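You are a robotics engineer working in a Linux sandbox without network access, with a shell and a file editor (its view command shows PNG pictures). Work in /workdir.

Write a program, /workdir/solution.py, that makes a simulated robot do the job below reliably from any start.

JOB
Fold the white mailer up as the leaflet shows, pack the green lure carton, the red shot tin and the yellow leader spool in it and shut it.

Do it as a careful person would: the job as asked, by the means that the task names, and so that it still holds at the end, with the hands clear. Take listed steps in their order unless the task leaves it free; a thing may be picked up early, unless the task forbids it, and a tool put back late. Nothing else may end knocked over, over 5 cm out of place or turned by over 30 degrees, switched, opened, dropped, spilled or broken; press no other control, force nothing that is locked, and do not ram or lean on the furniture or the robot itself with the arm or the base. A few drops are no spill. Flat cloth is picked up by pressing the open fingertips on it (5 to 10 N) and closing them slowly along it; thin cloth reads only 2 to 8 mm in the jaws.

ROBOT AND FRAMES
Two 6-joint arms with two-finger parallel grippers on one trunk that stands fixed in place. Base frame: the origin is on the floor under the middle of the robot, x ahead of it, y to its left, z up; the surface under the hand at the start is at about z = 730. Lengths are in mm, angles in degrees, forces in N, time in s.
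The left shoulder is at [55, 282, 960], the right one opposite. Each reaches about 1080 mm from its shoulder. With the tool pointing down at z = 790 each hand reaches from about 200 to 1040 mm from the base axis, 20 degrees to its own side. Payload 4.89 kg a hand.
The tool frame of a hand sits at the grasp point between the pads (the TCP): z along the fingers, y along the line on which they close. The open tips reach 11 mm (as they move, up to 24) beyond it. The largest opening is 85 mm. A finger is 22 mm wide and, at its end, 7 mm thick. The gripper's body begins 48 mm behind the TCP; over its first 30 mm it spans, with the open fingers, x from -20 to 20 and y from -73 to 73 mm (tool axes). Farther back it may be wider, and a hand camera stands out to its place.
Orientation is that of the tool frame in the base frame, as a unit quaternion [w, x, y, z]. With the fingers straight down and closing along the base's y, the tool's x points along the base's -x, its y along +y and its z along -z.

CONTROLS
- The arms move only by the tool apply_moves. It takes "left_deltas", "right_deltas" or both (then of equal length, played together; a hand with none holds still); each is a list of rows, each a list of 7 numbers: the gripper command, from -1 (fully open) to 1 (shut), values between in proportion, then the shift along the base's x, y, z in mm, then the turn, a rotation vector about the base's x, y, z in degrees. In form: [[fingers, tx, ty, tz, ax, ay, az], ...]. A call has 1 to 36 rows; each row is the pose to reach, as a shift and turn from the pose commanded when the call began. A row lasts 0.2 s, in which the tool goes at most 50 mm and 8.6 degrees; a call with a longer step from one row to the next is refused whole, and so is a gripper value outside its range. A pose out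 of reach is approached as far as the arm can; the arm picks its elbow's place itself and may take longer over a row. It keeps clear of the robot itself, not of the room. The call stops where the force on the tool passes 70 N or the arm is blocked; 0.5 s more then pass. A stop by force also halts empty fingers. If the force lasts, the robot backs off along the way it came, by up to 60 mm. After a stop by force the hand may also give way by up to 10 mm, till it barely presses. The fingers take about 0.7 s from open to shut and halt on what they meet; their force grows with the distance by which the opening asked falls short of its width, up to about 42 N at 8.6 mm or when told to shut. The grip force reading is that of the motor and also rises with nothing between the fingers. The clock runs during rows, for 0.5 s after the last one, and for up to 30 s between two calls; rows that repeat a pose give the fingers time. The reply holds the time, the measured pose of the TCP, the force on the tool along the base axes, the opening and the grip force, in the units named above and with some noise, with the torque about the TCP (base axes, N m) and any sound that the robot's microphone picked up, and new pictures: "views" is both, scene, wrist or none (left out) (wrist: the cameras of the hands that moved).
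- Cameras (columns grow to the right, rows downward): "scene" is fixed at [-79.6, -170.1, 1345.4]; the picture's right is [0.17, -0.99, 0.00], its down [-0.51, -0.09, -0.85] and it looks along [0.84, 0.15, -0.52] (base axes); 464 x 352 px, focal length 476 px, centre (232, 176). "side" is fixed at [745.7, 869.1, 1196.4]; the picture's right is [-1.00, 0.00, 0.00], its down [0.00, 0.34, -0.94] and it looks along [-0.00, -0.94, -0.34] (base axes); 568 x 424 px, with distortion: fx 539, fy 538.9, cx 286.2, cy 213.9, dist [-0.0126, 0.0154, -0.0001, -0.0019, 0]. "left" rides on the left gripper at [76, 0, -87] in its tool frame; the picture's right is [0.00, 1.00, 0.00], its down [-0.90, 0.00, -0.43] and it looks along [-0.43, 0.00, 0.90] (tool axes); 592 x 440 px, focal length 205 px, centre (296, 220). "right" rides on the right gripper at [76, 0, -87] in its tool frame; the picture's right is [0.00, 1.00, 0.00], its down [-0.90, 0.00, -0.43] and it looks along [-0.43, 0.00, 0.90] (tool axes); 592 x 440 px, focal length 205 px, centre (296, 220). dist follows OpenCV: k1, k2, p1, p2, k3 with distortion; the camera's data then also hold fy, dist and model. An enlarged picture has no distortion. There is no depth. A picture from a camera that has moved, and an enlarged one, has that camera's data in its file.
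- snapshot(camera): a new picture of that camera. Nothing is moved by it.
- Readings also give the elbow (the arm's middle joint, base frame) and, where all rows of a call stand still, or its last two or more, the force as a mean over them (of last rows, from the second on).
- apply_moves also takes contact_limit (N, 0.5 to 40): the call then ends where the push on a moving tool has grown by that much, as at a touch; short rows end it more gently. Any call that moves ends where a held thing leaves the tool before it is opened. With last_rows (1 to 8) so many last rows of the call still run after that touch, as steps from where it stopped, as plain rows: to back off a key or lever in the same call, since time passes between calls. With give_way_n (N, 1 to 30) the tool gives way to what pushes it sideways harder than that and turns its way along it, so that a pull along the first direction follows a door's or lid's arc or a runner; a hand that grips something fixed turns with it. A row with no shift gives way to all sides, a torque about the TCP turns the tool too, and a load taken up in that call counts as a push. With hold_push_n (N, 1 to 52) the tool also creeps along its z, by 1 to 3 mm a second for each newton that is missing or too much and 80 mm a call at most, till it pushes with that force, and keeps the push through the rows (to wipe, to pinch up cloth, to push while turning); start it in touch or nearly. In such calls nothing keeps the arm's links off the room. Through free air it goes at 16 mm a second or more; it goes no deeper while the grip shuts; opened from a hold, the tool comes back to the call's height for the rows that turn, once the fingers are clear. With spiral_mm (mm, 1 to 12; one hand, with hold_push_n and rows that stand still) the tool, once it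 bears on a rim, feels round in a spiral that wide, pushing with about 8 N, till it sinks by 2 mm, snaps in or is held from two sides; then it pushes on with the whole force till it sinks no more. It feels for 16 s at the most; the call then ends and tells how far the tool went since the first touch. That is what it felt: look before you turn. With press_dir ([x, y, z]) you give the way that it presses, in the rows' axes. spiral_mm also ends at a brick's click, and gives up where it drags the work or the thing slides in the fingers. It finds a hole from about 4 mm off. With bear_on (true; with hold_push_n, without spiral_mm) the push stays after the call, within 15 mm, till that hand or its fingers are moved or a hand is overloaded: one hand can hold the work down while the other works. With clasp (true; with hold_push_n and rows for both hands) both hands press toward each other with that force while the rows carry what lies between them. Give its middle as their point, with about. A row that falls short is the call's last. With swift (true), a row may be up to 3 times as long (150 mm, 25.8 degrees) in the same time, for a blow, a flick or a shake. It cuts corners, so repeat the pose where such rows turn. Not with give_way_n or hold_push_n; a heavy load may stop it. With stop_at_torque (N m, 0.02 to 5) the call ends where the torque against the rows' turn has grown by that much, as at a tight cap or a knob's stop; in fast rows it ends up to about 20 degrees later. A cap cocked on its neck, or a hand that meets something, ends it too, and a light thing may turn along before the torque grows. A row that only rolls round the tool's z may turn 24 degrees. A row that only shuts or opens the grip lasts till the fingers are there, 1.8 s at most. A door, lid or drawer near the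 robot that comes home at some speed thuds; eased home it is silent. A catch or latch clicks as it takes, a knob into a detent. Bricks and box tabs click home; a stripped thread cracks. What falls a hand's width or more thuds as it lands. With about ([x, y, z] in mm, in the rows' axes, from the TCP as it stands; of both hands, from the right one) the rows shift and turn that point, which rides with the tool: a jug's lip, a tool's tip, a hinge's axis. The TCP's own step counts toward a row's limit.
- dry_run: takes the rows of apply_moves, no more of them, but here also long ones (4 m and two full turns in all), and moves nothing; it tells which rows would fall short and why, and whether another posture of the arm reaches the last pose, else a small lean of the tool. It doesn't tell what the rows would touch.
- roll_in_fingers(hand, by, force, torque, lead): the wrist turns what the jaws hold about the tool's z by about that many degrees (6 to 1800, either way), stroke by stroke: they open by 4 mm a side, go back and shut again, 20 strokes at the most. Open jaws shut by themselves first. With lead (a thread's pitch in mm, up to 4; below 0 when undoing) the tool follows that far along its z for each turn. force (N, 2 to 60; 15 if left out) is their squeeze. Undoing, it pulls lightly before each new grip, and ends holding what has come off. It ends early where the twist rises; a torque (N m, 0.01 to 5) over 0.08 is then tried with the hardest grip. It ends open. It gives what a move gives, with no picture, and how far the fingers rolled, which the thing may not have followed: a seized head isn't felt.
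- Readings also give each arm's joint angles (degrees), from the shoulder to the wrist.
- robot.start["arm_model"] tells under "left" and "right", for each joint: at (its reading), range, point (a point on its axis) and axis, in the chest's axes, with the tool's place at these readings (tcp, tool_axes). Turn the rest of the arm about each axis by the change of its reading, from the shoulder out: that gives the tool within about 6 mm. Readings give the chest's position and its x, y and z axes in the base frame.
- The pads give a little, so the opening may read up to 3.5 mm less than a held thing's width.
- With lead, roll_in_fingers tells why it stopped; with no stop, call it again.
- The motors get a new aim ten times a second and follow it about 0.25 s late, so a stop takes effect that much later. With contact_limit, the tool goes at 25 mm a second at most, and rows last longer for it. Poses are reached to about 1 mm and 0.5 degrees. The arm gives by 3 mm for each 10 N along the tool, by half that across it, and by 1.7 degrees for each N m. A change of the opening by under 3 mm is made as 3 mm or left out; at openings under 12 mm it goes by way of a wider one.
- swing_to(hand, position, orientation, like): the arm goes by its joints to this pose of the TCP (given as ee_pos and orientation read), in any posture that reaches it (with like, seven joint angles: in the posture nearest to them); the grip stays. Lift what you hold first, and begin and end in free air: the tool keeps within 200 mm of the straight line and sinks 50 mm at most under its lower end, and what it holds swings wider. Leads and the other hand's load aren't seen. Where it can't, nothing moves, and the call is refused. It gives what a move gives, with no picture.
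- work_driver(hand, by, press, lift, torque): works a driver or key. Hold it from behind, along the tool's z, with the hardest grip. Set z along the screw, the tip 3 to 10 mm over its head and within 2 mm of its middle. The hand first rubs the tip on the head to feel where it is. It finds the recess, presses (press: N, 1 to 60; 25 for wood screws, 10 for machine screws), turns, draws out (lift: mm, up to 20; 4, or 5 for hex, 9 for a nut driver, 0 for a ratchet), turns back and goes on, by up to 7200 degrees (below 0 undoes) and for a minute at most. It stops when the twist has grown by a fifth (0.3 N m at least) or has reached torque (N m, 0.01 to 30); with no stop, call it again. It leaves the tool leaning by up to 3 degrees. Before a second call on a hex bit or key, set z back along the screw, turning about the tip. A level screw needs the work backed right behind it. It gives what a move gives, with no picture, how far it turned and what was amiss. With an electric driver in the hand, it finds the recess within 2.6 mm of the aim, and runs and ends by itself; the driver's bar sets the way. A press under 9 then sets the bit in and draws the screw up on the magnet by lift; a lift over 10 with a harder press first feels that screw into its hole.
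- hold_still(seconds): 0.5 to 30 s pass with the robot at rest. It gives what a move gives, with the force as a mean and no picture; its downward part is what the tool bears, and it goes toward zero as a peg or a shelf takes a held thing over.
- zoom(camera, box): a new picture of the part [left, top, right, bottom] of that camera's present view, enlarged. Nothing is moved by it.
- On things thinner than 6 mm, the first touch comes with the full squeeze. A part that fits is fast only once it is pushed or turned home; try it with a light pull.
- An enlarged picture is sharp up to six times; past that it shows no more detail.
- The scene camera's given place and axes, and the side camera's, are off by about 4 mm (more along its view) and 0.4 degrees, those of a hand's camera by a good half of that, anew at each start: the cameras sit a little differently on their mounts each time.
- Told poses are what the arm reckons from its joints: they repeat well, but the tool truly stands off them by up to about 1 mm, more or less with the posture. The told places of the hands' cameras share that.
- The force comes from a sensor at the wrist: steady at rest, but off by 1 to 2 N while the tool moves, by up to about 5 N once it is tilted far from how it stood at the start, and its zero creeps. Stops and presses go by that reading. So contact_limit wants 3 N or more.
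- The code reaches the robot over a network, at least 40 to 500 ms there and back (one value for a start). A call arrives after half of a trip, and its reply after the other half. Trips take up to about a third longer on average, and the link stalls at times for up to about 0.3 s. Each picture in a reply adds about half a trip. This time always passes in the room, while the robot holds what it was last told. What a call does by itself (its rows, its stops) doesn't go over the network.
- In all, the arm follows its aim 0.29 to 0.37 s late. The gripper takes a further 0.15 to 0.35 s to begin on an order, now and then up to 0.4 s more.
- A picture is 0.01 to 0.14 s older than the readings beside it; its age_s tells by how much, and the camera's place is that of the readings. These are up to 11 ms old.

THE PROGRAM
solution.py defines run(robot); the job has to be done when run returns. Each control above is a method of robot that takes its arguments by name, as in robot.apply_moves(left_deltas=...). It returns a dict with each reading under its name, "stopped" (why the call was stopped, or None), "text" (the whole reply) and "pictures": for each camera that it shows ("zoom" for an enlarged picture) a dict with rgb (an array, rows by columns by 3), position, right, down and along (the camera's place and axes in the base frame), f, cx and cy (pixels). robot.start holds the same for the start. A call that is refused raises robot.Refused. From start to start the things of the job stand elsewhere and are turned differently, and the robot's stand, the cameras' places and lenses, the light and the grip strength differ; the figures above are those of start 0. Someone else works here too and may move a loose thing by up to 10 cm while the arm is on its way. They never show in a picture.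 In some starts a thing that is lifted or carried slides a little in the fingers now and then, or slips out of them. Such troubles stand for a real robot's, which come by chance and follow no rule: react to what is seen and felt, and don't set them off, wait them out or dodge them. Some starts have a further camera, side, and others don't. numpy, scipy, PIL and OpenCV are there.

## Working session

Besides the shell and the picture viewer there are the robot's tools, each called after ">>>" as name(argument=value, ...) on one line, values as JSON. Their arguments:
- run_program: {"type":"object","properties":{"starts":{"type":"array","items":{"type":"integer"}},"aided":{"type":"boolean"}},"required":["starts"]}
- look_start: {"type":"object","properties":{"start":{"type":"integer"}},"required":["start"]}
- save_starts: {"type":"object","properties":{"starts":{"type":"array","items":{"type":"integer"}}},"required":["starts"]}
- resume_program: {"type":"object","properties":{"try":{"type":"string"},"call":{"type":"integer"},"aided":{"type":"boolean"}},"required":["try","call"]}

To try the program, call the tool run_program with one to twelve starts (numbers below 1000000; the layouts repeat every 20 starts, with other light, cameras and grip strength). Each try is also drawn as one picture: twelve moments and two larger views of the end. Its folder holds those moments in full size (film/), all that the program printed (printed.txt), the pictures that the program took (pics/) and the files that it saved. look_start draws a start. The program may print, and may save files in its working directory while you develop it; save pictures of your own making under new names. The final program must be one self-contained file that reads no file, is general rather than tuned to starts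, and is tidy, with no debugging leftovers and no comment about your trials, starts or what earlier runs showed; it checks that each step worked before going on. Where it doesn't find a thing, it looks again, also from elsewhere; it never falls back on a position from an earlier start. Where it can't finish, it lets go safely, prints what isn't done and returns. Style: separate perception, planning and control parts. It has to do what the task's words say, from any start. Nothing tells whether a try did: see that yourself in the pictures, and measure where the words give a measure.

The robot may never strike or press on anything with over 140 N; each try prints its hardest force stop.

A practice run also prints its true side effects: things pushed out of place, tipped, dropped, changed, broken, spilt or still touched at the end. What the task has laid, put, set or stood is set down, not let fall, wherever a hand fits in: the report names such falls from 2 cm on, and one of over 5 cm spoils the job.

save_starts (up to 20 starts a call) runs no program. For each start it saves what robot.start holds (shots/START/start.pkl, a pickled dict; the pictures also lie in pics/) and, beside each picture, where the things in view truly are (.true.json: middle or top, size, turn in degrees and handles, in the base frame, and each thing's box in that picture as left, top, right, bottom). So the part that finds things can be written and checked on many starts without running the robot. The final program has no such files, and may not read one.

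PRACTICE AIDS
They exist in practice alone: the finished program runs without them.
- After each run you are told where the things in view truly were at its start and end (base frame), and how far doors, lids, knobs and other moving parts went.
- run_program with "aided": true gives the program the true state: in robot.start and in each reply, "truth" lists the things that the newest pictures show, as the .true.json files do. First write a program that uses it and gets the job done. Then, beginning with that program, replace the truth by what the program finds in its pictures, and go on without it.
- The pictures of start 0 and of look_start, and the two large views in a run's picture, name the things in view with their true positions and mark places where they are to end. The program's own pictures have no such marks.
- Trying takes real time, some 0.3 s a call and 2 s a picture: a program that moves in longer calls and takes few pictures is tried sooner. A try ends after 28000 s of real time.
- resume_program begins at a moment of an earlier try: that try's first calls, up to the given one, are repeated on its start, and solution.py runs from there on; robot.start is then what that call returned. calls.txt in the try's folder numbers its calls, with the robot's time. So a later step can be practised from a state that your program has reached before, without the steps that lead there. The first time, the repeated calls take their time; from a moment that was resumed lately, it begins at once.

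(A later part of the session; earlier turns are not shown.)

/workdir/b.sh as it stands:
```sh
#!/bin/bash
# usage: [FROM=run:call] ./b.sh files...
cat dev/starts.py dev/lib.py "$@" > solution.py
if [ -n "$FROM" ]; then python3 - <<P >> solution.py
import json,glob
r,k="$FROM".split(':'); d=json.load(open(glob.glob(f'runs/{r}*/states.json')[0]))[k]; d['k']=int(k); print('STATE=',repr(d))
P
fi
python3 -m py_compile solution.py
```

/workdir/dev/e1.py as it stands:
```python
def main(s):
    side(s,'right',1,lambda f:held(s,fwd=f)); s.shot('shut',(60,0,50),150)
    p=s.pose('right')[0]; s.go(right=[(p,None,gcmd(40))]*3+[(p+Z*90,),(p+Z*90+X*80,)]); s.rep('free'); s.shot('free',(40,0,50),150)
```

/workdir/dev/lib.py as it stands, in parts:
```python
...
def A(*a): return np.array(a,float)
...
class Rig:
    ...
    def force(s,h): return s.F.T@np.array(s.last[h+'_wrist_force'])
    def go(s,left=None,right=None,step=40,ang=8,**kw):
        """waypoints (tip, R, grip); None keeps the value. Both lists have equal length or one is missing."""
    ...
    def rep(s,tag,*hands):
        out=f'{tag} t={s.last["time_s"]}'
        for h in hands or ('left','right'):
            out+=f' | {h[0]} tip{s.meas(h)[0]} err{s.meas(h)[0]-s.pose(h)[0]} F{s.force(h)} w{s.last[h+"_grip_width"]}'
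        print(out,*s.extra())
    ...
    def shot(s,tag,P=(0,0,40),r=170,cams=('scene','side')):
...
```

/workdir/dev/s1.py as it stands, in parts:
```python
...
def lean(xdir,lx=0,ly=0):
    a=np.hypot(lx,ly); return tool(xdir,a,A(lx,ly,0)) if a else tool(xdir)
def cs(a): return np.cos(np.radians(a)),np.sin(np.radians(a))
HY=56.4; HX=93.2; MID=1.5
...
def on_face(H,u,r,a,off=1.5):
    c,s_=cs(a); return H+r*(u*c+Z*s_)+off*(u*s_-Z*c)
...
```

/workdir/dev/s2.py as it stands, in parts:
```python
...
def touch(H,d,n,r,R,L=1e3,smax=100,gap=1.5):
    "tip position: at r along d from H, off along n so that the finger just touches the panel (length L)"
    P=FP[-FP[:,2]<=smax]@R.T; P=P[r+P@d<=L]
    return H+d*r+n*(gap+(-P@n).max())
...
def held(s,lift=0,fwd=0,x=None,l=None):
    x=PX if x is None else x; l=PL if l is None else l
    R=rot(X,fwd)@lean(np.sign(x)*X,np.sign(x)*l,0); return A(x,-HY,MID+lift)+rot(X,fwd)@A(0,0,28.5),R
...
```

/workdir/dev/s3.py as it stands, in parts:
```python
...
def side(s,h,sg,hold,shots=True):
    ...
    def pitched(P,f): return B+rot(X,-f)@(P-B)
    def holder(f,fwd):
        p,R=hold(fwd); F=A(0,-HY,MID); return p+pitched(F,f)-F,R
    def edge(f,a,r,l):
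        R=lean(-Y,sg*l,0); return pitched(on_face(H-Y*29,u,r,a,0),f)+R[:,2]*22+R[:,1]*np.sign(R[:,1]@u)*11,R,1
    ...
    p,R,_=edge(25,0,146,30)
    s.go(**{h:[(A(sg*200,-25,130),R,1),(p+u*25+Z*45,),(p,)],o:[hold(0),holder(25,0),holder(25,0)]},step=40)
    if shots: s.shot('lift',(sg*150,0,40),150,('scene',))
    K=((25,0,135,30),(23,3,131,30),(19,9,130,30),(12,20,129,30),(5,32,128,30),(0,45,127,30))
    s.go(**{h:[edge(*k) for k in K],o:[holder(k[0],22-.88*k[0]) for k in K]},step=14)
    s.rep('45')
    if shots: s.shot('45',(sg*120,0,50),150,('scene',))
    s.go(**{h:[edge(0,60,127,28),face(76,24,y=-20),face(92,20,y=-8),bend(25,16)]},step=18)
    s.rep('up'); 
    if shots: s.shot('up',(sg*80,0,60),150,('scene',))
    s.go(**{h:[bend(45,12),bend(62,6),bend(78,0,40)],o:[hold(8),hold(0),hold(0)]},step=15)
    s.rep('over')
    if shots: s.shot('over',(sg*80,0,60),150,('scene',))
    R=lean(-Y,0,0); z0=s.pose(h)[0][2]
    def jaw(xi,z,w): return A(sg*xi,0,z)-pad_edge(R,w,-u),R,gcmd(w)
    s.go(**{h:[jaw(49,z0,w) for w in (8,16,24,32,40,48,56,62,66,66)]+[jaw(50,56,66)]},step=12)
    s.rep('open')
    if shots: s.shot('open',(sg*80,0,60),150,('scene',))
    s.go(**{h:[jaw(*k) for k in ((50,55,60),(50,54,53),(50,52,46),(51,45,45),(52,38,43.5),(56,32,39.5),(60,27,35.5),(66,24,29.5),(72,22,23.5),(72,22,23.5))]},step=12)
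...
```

>>> run_program(starts=[6], aided=true)

```text
start 6: the program ran to its end; ended at 19 s after 26 calls; force stops 0; side effects: none; picture: runs/026_start6/film.png
truly, at the start (base frame, mm): white mailer middle [536.0, -49.0, 731.0], turned -147.0 degrees; green lure carton middle [803.0, 215.0, 738.0], turned -46.0 degrees; white mailer inside top [538.0, -52.0, 733.0], turned -147.0 degrees; red shot tin middle [685.0, 237.0, 738.0], turned -153.0 degrees; yellow leader spool middle [613.0, 178.0, 738.0], turned 153.0 degrees; white mailer lid middle [631.0, -195.0, 731.0], turned to -0.0 degrees (shut 90.0, open 0.0); white mailer right lid wing middle [543.0, -253.0, 731.0], turned to 0.0 degrees (shut 90.0, open 0.0); white mailer back wall middle [584.0, -123.0, 731.0], turned to -0.0 degrees (shut 90.0, open 0.0); white mailer right back ear middle [487.0, -184.0, 731.0], turned to 0.0 degrees (shut 90.0, open 0.0); white mailer tuck flap middle [677.0, -265.0, 731.0], turned to -0.0 degrees (shut 90.0, open 0.0); white mailer left lid wing middle [720.0, -138.0, 731.0], turned to 0.0 degrees (shut 90.0, open 0.0); white mailer right outer wall middle [431.0, -117.0, 731.0], turned to -0.0 degrees (shut 90.0, open 0.0); white mailer left back ear middle [680.0, -59.0, 731.0], turned to 0.0 degrees (shut 90.0, open 0.0); white mailer right wall top middle [402.0, -136.0, 731.0], turned to 0.0 degrees (shut 90.0, open 0.0); white mailer right inner wall middle [374.0, -155.0, 731.0], turned to 0.0 degrees (shut 90.0, open 0.0); white mailer left outer wall middle [641.0, 19.0, 731.0], turned to -0.0 degrees (shut 90.0, open 0.0)
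truly, at the end (base frame, mm): white mailer middle [536.0, -49.0, 731.0], turned -147.0 degrees; green lure carton middle [803.0, 215.0, 738.0], turned -46.0 degrees; white mailer inside top [538.0, -52.0, 733.0], turned -147.0 degrees; red shot tin middle [685.0, 237.0, 738.0], turned -153.0 degrees; yellow leader spool middle [613.0, 178.0, 738.0], turned 153.0 degrees; white mailer right outer wall middle [431.0, -117.0, 731.0], turned to -0.0 degrees (shut 90.0, open 0.0); white mailer right wall top middle [402.0, -136.0, 731.0], turned to 0.0 degrees (shut 90.0, open 0.0); white mailer right back ear middle [487.0, -184.0, 731.0], turned to 0.0 degrees (shut 90.0, open 0.0); white mailer right front ear middle [393.0, -39.0, 731.0], turned to -0.0 degrees (shut 90.0, open 0.0); white mailer right inner wall middle [374.0, -155.0, 731.0], turned to 0.0 degrees (shut 90.0, open 0.0); white mailer back wall middle [584.0, -123.0, 731.0], turned to -0.0 degrees (shut 90.0, open 0.0); white mailer front wall middle [488.0, 24.0, 731.0], turned to 0.0 degrees (shut 90.0, open 0.0); white mailer right lid wing middle [543.0, -253.0, 731.0], turned to 0.0 degrees (shut 90.0, open 0.0); white mailer lid middle [631.0, -195.0, 731.0], turned to -0.0 degrees (shut 90.0, open 0.0); white mailer left outer wall middle [641.0, 19.0, 731.0], turned to -0.0 degrees (shut 90.0, open 0.0); white mailer left back ear middle [680.0, -59.0, 731.0], turned to 0.0 degrees (shut 90.0, open 0.0)
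truly, parts that move: white mailer lid turns from 90 (shut) to 0 (open) degrees: -0 at the start, -0 to -0 on the way, -0 at the end; white mailer right lid wing turns from 90 (shut) to 0 (open) degrees: 0 at the start, 0 to 0 on the way, 0 at the end; white mailer back wall turns from 90 (shut) to 0 (open) degrees: -0 at the start, -0 to -0 on the way, -0 at the end; white mailer right back ear turns from 90 (shut) to 0 (open) degrees: 0 at the start, 0 to 0 on the way, 0 at the end; white mailer tuck flap turns from 90 (shut) to 0 (open) degrees: -0 at the start, -0 to -0 on the way, -0 at the end; white mailer left lid wing turns from 90 (shut) to 0 (open) degrees: 0 at the start, 0 to 0 on the way, 0 at the end; white mailer right outer wall turns from 90 (shut) to 0 (open) degrees: -0 at the start, -0 to -0 on the way, -0 at the end; white mailer left back ear turns from 90 (shut) to 0 (open) degrees: 0 at the start, 0 to 0 on the way, 0 at the end
right up 20 (-100, 160, "robot's body") (0, 160, "robot's body") (100, 160, "robot's body") (200, 160, "robot's body")
right up 110 (-100, None, None) (0, 25, "robot's body") (100, None, None) (200, 190, 'he other arm')
right to 20 (-100, 130, "robot's body") (0, 130, "robot's body") (100, 130, "robot's body") (200, 160, 'he other arm')
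right to 110 (-100, None, None) (0, -5, "robot's body") (100, None, None) (200, 160, 'he other arm')
right out 20 (-100, 175, "robot's body") (0, 175, "robot's body") (100, 175, "robot's body") (200, 175, "robot's body")
right out 110 (-100, 25, "robot's body") (0, None, None) (100, 175, 'he other arm') (200, 235, 'he other arm')
```

View /workdir/runs/026_start6/sheet.jpg

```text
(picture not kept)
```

```bash
cd /workdir
python3 - <<'P'
s=open('dev/s3.py').read()
a=s.index("    def edge(f,a,r,l)"); b=s.index("    s.rep('up');")
s=s[:a]+'''    def edge(f,a,r=103):
        R=lean(-Y,0,-45); return pitched(on_face(H-Y*52,u,r,a),f)+R[:,2]*22+R[:,0]*11+u*10,R,1
    def face(a,l,y,r=108):
        R=lean(-Y,0,-l); c,s_=cs(a); return touch(H+Y*y,u*c+Z*s_,u*s_-Z*c,r,R,L=130,smax=30),R,1
    def bend(b,l,y,r=42):
        R=lean(-Y,0,-l); c,s_=cs(b); c2,s2=cs(b/2)
        return touch(A(sg*(HX-6.7*s2),y,64.6+6.7*c2),-u*s_+Z*c,u*c+Z*s_,r,R,L=61,smax=30),R,1
    p,R,_=edge(33,0)
    s.go(**{h:[(A(sg*190,-70,130),R,1),(p-Y*35+Z*10,),(p-Y*35-Z*9,),(p-Z*9,)],o:[hold(0),holder(33,0)]},step=40)
    if shots: s.shot('lift',(sg*150,0,40),150,('scene',))
    K=((31,3),(25,12),(17,24),(8,37),(0,50))
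    s.go(**{h:[edge(*k) for k in K],o:[holder(k[0],22-k[0]*2/3) for k in K]},step=16)
    s.rep('50')
    if shots: s.shot('50',(sg*120,0,50),150,('scene',))
    s.go(**{h:[edge(0,64,112),face(78,40,-38,102),face(92,32,-30),bend(25,24,-22)]},step=18)
'''+s[b:]
s=s.replace("[bend(45,12),bend(62,6),bend(78,0,40)]","[bend(45,16,-14),bend(62,8,-6),bend(78,0,0,40)]")
open('dev/s3.py','w').write(s)
P
FROM=022:33 ./b.sh dev/s1.py dev/s2.py dev/s3.py dev/e1.py
```

```text
(no output)
```

>>> resume_program(try="022_start6", call=33, aided=true)

```text
start 6: the program ran to its end; ended at 109 s after 18 calls; force stops 0; side effects: order box front is still touched; picture: runs/027_start6/film.png
truly, at the start (base frame, mm): white mailer middle [536.0, -49.0, 731.0], turned -147.0 degrees; green lure carton middle [803.0, 215.0, 738.0], turned -46.0 degrees; white mailer inside top [538.0, -52.0, 733.0], turned -147.0 degrees; red shot tin middle [685.0, 237.0, 738.0], turned -153.0 degrees; yellow leader spool middle [613.0, 178.0, 738.0], turned 153.0 degrees; white mailer lid middle [631.0, -195.0, 731.0], turned to -0.0 degrees (shut 90.0, open 0.0); white mailer right lid wing middle [543.0, -253.0, 731.0], turned to 0.0 degrees (shut 90.0, open 0.0); white mailer back wall middle [584.0, -123.0, 731.0], turned to -0.0 degrees (shut 90.0, open 0.0); white mailer right back ear middle [487.0, -184.0, 731.0], turned to 0.0 degrees (shut 90.0, open 0.0); white mailer tuck flap middle [677.0, -265.0, 731.0], turned to -0.0 degrees (shut 90.0, open 0.0); white mailer left lid wing middle [720.0, -138.0, 731.0], turned to 0.0 degrees (shut 90.0, open 0.0); white mailer right outer wall middle [431.0, -117.0, 731.0], turned to -0.0 degrees (shut 90.0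, open 0.0); white mailer left back ear middle [680.0, -59.0, 731.0], turned to 0.0 degrees (shut 90.0, open 0.0); white mailer right wall top middle [402.0, -136.0, 731.0], turned to 0.0 degrees (shut 90.0, open 0.0); white mailer right inner wall middle [374.0, -155.0, 731.0], turned to 0.0 degrees (shut 90.0, open 0.0); white mailer left outer wall middle [641.0, 19.0, 731.0], turned to -0.0 degrees (shut 90.0, open 0.0)
truly, at the end (base frame, mm): white mailer middle [519.0, -19.0, 731.0], turned -147.0 degrees; green lure carton middle [803.0, 215.0, 738.0], turned -46.0 degrees; white mailer inside top [521.0, -22.0, 733.0], turned -147.0 degrees; red shot tin middle [685.0, 237.0, 738.0], turned -153.0 degrees; yellow leader spool middle [613.0, 178.0, 738.0], turned 153.0 degrees; white mailer front wall middle [488.0, 29.0, 763.0], turned to 89.6 degrees (shut 90.0, open 0.0); white mailer left front ear middle [584.0, 91.0, 762.0], turned to -0.0 degrees (shut 90.0, open 0.0); white mailer right inner wall middle [425.0, -79.0, 803.0], turned to 64.5 degrees (shut 90.0, open 0.0); white mailer right wall top middle [404.0, -93.0, 782.0], turned to 32.9 degrees (shut 90.0, open 0.0); white mailer left outer wall middle [623.0, 49.0, 732.0], turned to 0.2 degrees (shut 90.0, open 0.0); white mailer right outer wall middle [422.0, -81.0, 755.0], turned to 48.0 degrees (shut 90.0, open 0.0); white mailer right front ear middle [424.0, -42.0, 762.0], turned to 86.0 degrees (shut 90.0, open 0.0); white mailer right back ear middle [462.0, -108.0, 768.0], turned to 76.8 degrees (shut 90.0, open 0.0); white mailer back wall middle [555.0, -75.0, 761.0], turned to 70.0 degrees (shut 90.0, open 0.0); white mailer right lid wing middle [495.0, -175.0, 829.0], turned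 to 0.9 degrees (shut 90.0, open 0.0); white mailer left wall top middle [653.0, 68.0, 732.0], turned to 0.0 degrees (shut 90.0, open 0.0)
truly, parts that move: white mailer lid turns from 90 (shut) to 0 (open) degrees: -0 at the start, -26.9 to -0 on the way, -26.9 at the end; white mailer right lid wing turns from 90 (shut) to 0 (open) degrees: 0 at the start, 0 to 0.9 on the way, 0.9 at the end; white mailer back wall turns from 90 (shut) to 0 (open) degrees: -0 at the start, -0 to 70.9 on the way, 70 at the end; white mailer right back ear turns from 90 (shut) to 0 (open) degrees: 0 at the start, 0 to 99.5 on the way, 76.8 at the end; white mailer tuck flap turns from 90 (shut) to 0 (open) degrees: -0 at the start, -0 to -0 on the way, -0 at the end; white mailer left lid wing turns from 90 (shut) to 0 (open) degrees: 0 at the start, 0 to 0 on the way, 0 at the end; white mailer right outer wall turns from 90 (shut) to 0 (open) degrees: -0 at the start, -0 to 91.9 on the way, 48 at the end; white mailer left back ear turns from 90 (shut) to 0 (open) degrees: 0 at the start, -3.2 to 0 on the way, -3.2 at the end
    lift M[-0.9  9.4 32. ] yaw-0 tilt32 BW=69 FW=58 LBE=-3 RBE=77 RFE=77
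50 t=83.9 | l tip[-30.6 -66.3  29.5] err[-0.6  0.7  1.6] F[ 0.5 -0.5  6. ] w3.2 | r tip[171.  -44.3  55.7] err[ 0.4 -0.1 -0.4] F[ 1.8 -1.2 -0.1] w0.0
    50 M[-2.2  1.9  2. ] yaw1 tilt0 BW=68 FW=68 LBE=-3 RBE=77 RFE=77 RIW=4 ROW=44 RWT=5
up t=87.3 | l tip[-30.4 -67.6  29.5] err[-0.4 -0.5  1.6] F[ 0.4 -1.6  5. ] w2.8 | r tip[ 85.8 -22.  114.1] err[ 0.5  0.  -0.4] F[ 1.1 -0.8 -0.4] w0.0
    up M[-1.9  0.5  1. ] yaw-0 tilt0 BW=68 FW=68 LBE=-3 RBE=94 RFE=94 RIW=8 RLW=1 ROW=92 RWT=9
over t=90.4 | l tip[-30.1 -56.4  31.9] err[-0.1 -0.   1.9] F[ 2.  -0.6  5.5] w2.8 | r tip[50.4 -0.2 81.8] err[-0.  -0.2  0.9] F[-0.1 -1.1  2.3] w0.0
    over M[-1.9  0.5  2. ] yaw-0 tilt0 BW=68 FW=90 Lid=-27 RBE=100 RFE=90 RIW=13 RLW=1 ROW=90 RWT=59
open t=94.9 | l tip[-29.9 -56.6  31.8] err[ 0.1 -0.2  1.8] F[ 2.2 -1.9  5.1] w2.8 | r tip[82.7 -0.4 50.8] err[-0.3 -0.4  1.4] F[-0.4  0.9  3.5] w66.8
    open M[-1.9  0.5  1. ] yaw-0 tilt0 BW=68 FW=90 Lid=-27 RBE=89 RFE=89 RIW=56 RLW=1 ROW=87 RWT=53
down t=98.7 | l tip[-29.8 -56.6  31.8] err[ 0.2 -0.2  1.8] F[ 1.8 -0.5  3. ] w2.8 | r tip[77.   0.4 33.9] err[-6.7  0.4 11.8] F[-10.7  -0.7  26. ] w34.5
    down M[-1.9  0.5  1. ] yaw-0 tilt0 BW=69 FW=90 RBE=89 RFE=90 RIW=110 RLW=1 ROW=89 RWT=31
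shut t=101.7 | l tip[-27.7 -56.2  31.6] err[2.3 0.2 1.6] F[7.8 0.6 4.7] w3.2 | r tip[80.   0.1 33.5] err[-10.    0.1  12.5] F[-20.1  -1.1  25.9] w33.5
    shut M[0.8 1.1 1. ] yaw-0 tilt0 BW=69 FW=89 RBE=89 RFE=90 RIW=111 RLW=1 ROW=90 RWT=30
free t=107.1 | l tip[-29.7 -55.8  31.8] err[0.3 0.6 1.8] F[0.5 0.2 3.2] w3.2 | r tip[170.5  -0.2 111. ] err[ 0.5 -0.2  0. ] F[-0.3  0.5  0. ] w40.5
    free M[-1.1 -0.   2. ] yaw-0 tilt0 BW=70 FW=90 RBE=77 RFE=86 RIW=64 RLW=1 ROW=48 RWT=33
```

View /workdir/runs/027_start6/sheet.jpg

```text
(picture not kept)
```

```bash
cd /workdir
cat runs/022_start6/calls.txt | sed -n 14,28p | tr '\n' ';'
cat > dev/e1.py <<'E'
def main(s):
    H=A(25,HY,MID); u=Y
    W=lambda r,a,o,l:(on_face(H,u,r,a,o),lean(X,0,l))
    s.go(right=[W(55,115,6,42),W(56,130,5,40),W(56,142,4,36),W(56,152,4,34)],step=15)
    for a in (152,160,168,176):
        s.go(right=[W(56,a,4,34)]*3,step=15); s.rep(str(a),'right'); s.shot(str(a),(0,0,70),200,('scene',))
        if np.linalg.norm(s.force('right'))>42: break
    s.go(left=held(s,fwd=3),ang=5); s.go(left=held(s,fwd=25))
    def rel():
        s.go(right=[W(*k) for k in ((56,140,4,38),(55,120,6,44),(52,100,8,50),(46,80,14,58),(46,80,14,58))],step=25); s.shot('rel',(0,0,70),200,('scene',))
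    rel()
    s.go(right=[W(52,100,8,50),W(55,115,6,42),W(56,130,5,40),W(56,142,4,36),W(56,152,4,34),W(56,a,4,34)],step=15); s.robot.hold_still(seconds=8); s.rep('dwell','right'); s.shot('dwell',(0,0,70),200,('scene',))
    rel(); s.robot.hold_still(seconds=8); s.shot('later',(0,0,70),200,('scene',))
E
FROM=022:17 ./b.sh dev/s1.py dev/s2.py dev/s3.py dev/e1.py
```

```text
14 38.6 s apply_moves;15 41.4 s apply_moves;16 46.1 s apply_moves;17 46.7 s zoom;18 49.1 s apply_moves;19 49.6 s zoom;20 52.2 s apply_moves;21 52.7 s zoom;22 53.4 s zoom;23 58.2 s apply_moves;24 58.6 s zoom;25 59.3 s zoom;26 60.9 s apply_moves;27 64.6 s apply_moves;28 65.2 s zoom;
```

```bash
cd /workdir && ls -la . dev tmp runs | head -120 && cat b.sh
```

```text
.:
total 80
drwxr-xr-x  9 agent agent  4096 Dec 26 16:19 .
drwxr-xr-x 22 root  root   4096 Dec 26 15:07 ..
drwxr-xr-x  2 agent agent  4096 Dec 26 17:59 __pycache__
-rwxr-xr-x  1 agent agent   335 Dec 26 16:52 b.sh
drwxr-xr-x  2 agent agent  4096 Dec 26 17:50 dev
drwxr-xr-x  2 agent agent  4096 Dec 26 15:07 pics
drwxr-xr-x 28 agent agent  4096 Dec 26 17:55 runs
drwxr-xr-x 22 agent agent  4096 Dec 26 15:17 shots
-rw-r--r--  1 agent agent 31514 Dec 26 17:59 solution.py
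drwxr-xr-x  3 agent agent  4096 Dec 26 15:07 start0
drwxr-xr-x  2 agent agent  4096 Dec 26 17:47 tmp

dev:
total 68
drwxr-xr-x 2 agent agent 4096 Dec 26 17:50 .
drwxr-xr-x 9 agent agent 4096 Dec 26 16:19 ..
-rw-r--r-- 1 agent agent  906 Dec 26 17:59 e1.py
-rw-r--r-- 1 agent agent 1063 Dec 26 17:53 e2.py
-rw-r--r-- 1 agent agent 8406 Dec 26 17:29 lib.py
-rw-r--r-- 1 agent agent  773 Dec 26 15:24 mkstarts.py
-rw-r--r-- 1 agent agent 3011 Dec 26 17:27 model.py
-rw-r--r-- 1 agent agent 5044 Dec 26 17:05 s1.py
-rw-r--r-- 1 agent agent 4357 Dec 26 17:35 s2.py
-rw-r--r-- 1 agent agent 2165 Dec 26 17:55 s3.py
-rw-r--r-- 1 agent agent 9892 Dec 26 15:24 starts.py

runs:
total 112
drwxr-xr-x 28 agent agent 4096 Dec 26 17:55 .
drwxr-xr-x  9 agent agent 4096 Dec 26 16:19 ..
drwxr-xr-x  4 agent agent 4096 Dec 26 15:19 002_start5
drwxr-xr-x  4 agent agent 4096 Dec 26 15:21 003_start6
drwxr-xr-x  4 agent agent 4096 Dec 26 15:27 004_start6
drwxr-xr-x  4 agent agent 4096 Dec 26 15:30 005_start6
drwxr-xr-x  4 agent agent 4096 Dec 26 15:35 006_start6
drwxr-xr-x  4 agent agent 4096 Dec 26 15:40 007_start6
drwxr-xr-x  4 agent agent 4096 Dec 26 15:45 008_start6
drwxr-xr-x  4 agent agent 4096 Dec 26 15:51 009_start6
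drwxr-xr-x  4 agent agent 4096 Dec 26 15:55 010_start6
drwxr-xr-x  4 agent agent 4096 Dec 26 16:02 011_start6
drwxr-xr-x  4 agent agent 4096 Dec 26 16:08 012_start6
drwxr-xr-x  4 agent agent 4096 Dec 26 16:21 013_start6
drwxr-xr-x  4 agent agent 4096 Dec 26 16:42 014_start6
drwxr-xr-x  4 agent agent 4096 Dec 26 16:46 015_start6
drwxr-xr-x  4 agent agent 4096 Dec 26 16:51 016_start6
drwxr-xr-x  4 agent agent 4096 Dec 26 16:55 017_start6
drwxr-xr-x  4 agent agent 4096 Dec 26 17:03 018_start6
drwxr-xr-x  4 agent agent 4096 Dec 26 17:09 019_start6
drwxr-xr-x  4 agent agent 4096 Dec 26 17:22 020_start6
drwxr-xr-x  4 agent agent 4096 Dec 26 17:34 021_start6
drwxr-xr-x  4 agent agent 4096 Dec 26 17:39 022_start6
drwxr-xr-x  4 agent agent 4096 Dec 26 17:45 023_start6
drwxr-xr-x  4 agent agent 4096 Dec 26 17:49 024_start6
drwxr-xr-x  4 agent agent 4096 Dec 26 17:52 025_start6
drwxr-xr-x  4 agent agent 4096 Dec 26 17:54 026_start6
drwxr-xr-x  4 agent agent 4096 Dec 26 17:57 027_start6

tmp:
total 10900
drwxr-xr-x 2 agent agent    4096 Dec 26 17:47 .
drwxr-xr-x 9 agent agent    4096 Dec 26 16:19 ..
-rw-r--r-- 1 agent agent    2033 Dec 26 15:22 common.py
-rw-r--r-- 1 agent agent    1069 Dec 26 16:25 grip.py
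-rw-r--r-- 1 agent agent     798 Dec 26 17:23 lay.py
-rw-r--r-- 1 agent agent  383714 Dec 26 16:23 leaf.jpg
-rw-r--r-- 1 agent agent  618128 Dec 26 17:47 o.jpg
-rw-r--r-- 1 agent agent  513856 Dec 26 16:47 o.png
-rw-r--r-- 1 agent agent    1274 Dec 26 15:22 o2.py
-rw-r--r-- 1 agent agent     938 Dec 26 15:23 o3.py
-rw-r--r-- 1 agent agent     884 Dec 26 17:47 o4.py
-rw-r--r-- 1 agent agent 3785628 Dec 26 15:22 orthos.png
-rw-r--r-- 1 agent agent     661 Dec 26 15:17 ov.py
-rw-r--r-- 1 agent agent 5809617 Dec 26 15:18 scenes.png
-rw-r--r-- 1 agent agent     723 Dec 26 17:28 t1.py
#!/bin/bash
# usage: [FROM=run:call] ./b.sh files...
cat dev/starts.py dev/lib.py "$@" > solution.py
if [ -n "$FROM" ]; then python3 - <<P >> solution.py
import json,glob
r,k="$FROM".split(':'); d=json.load(open(glob.glob(f'runs/{r}*/states.json')[0]))[k]; d['k']=int(k); print('STATE=',repr(d))
P
fi
python3 -m py_compile solution.py
```

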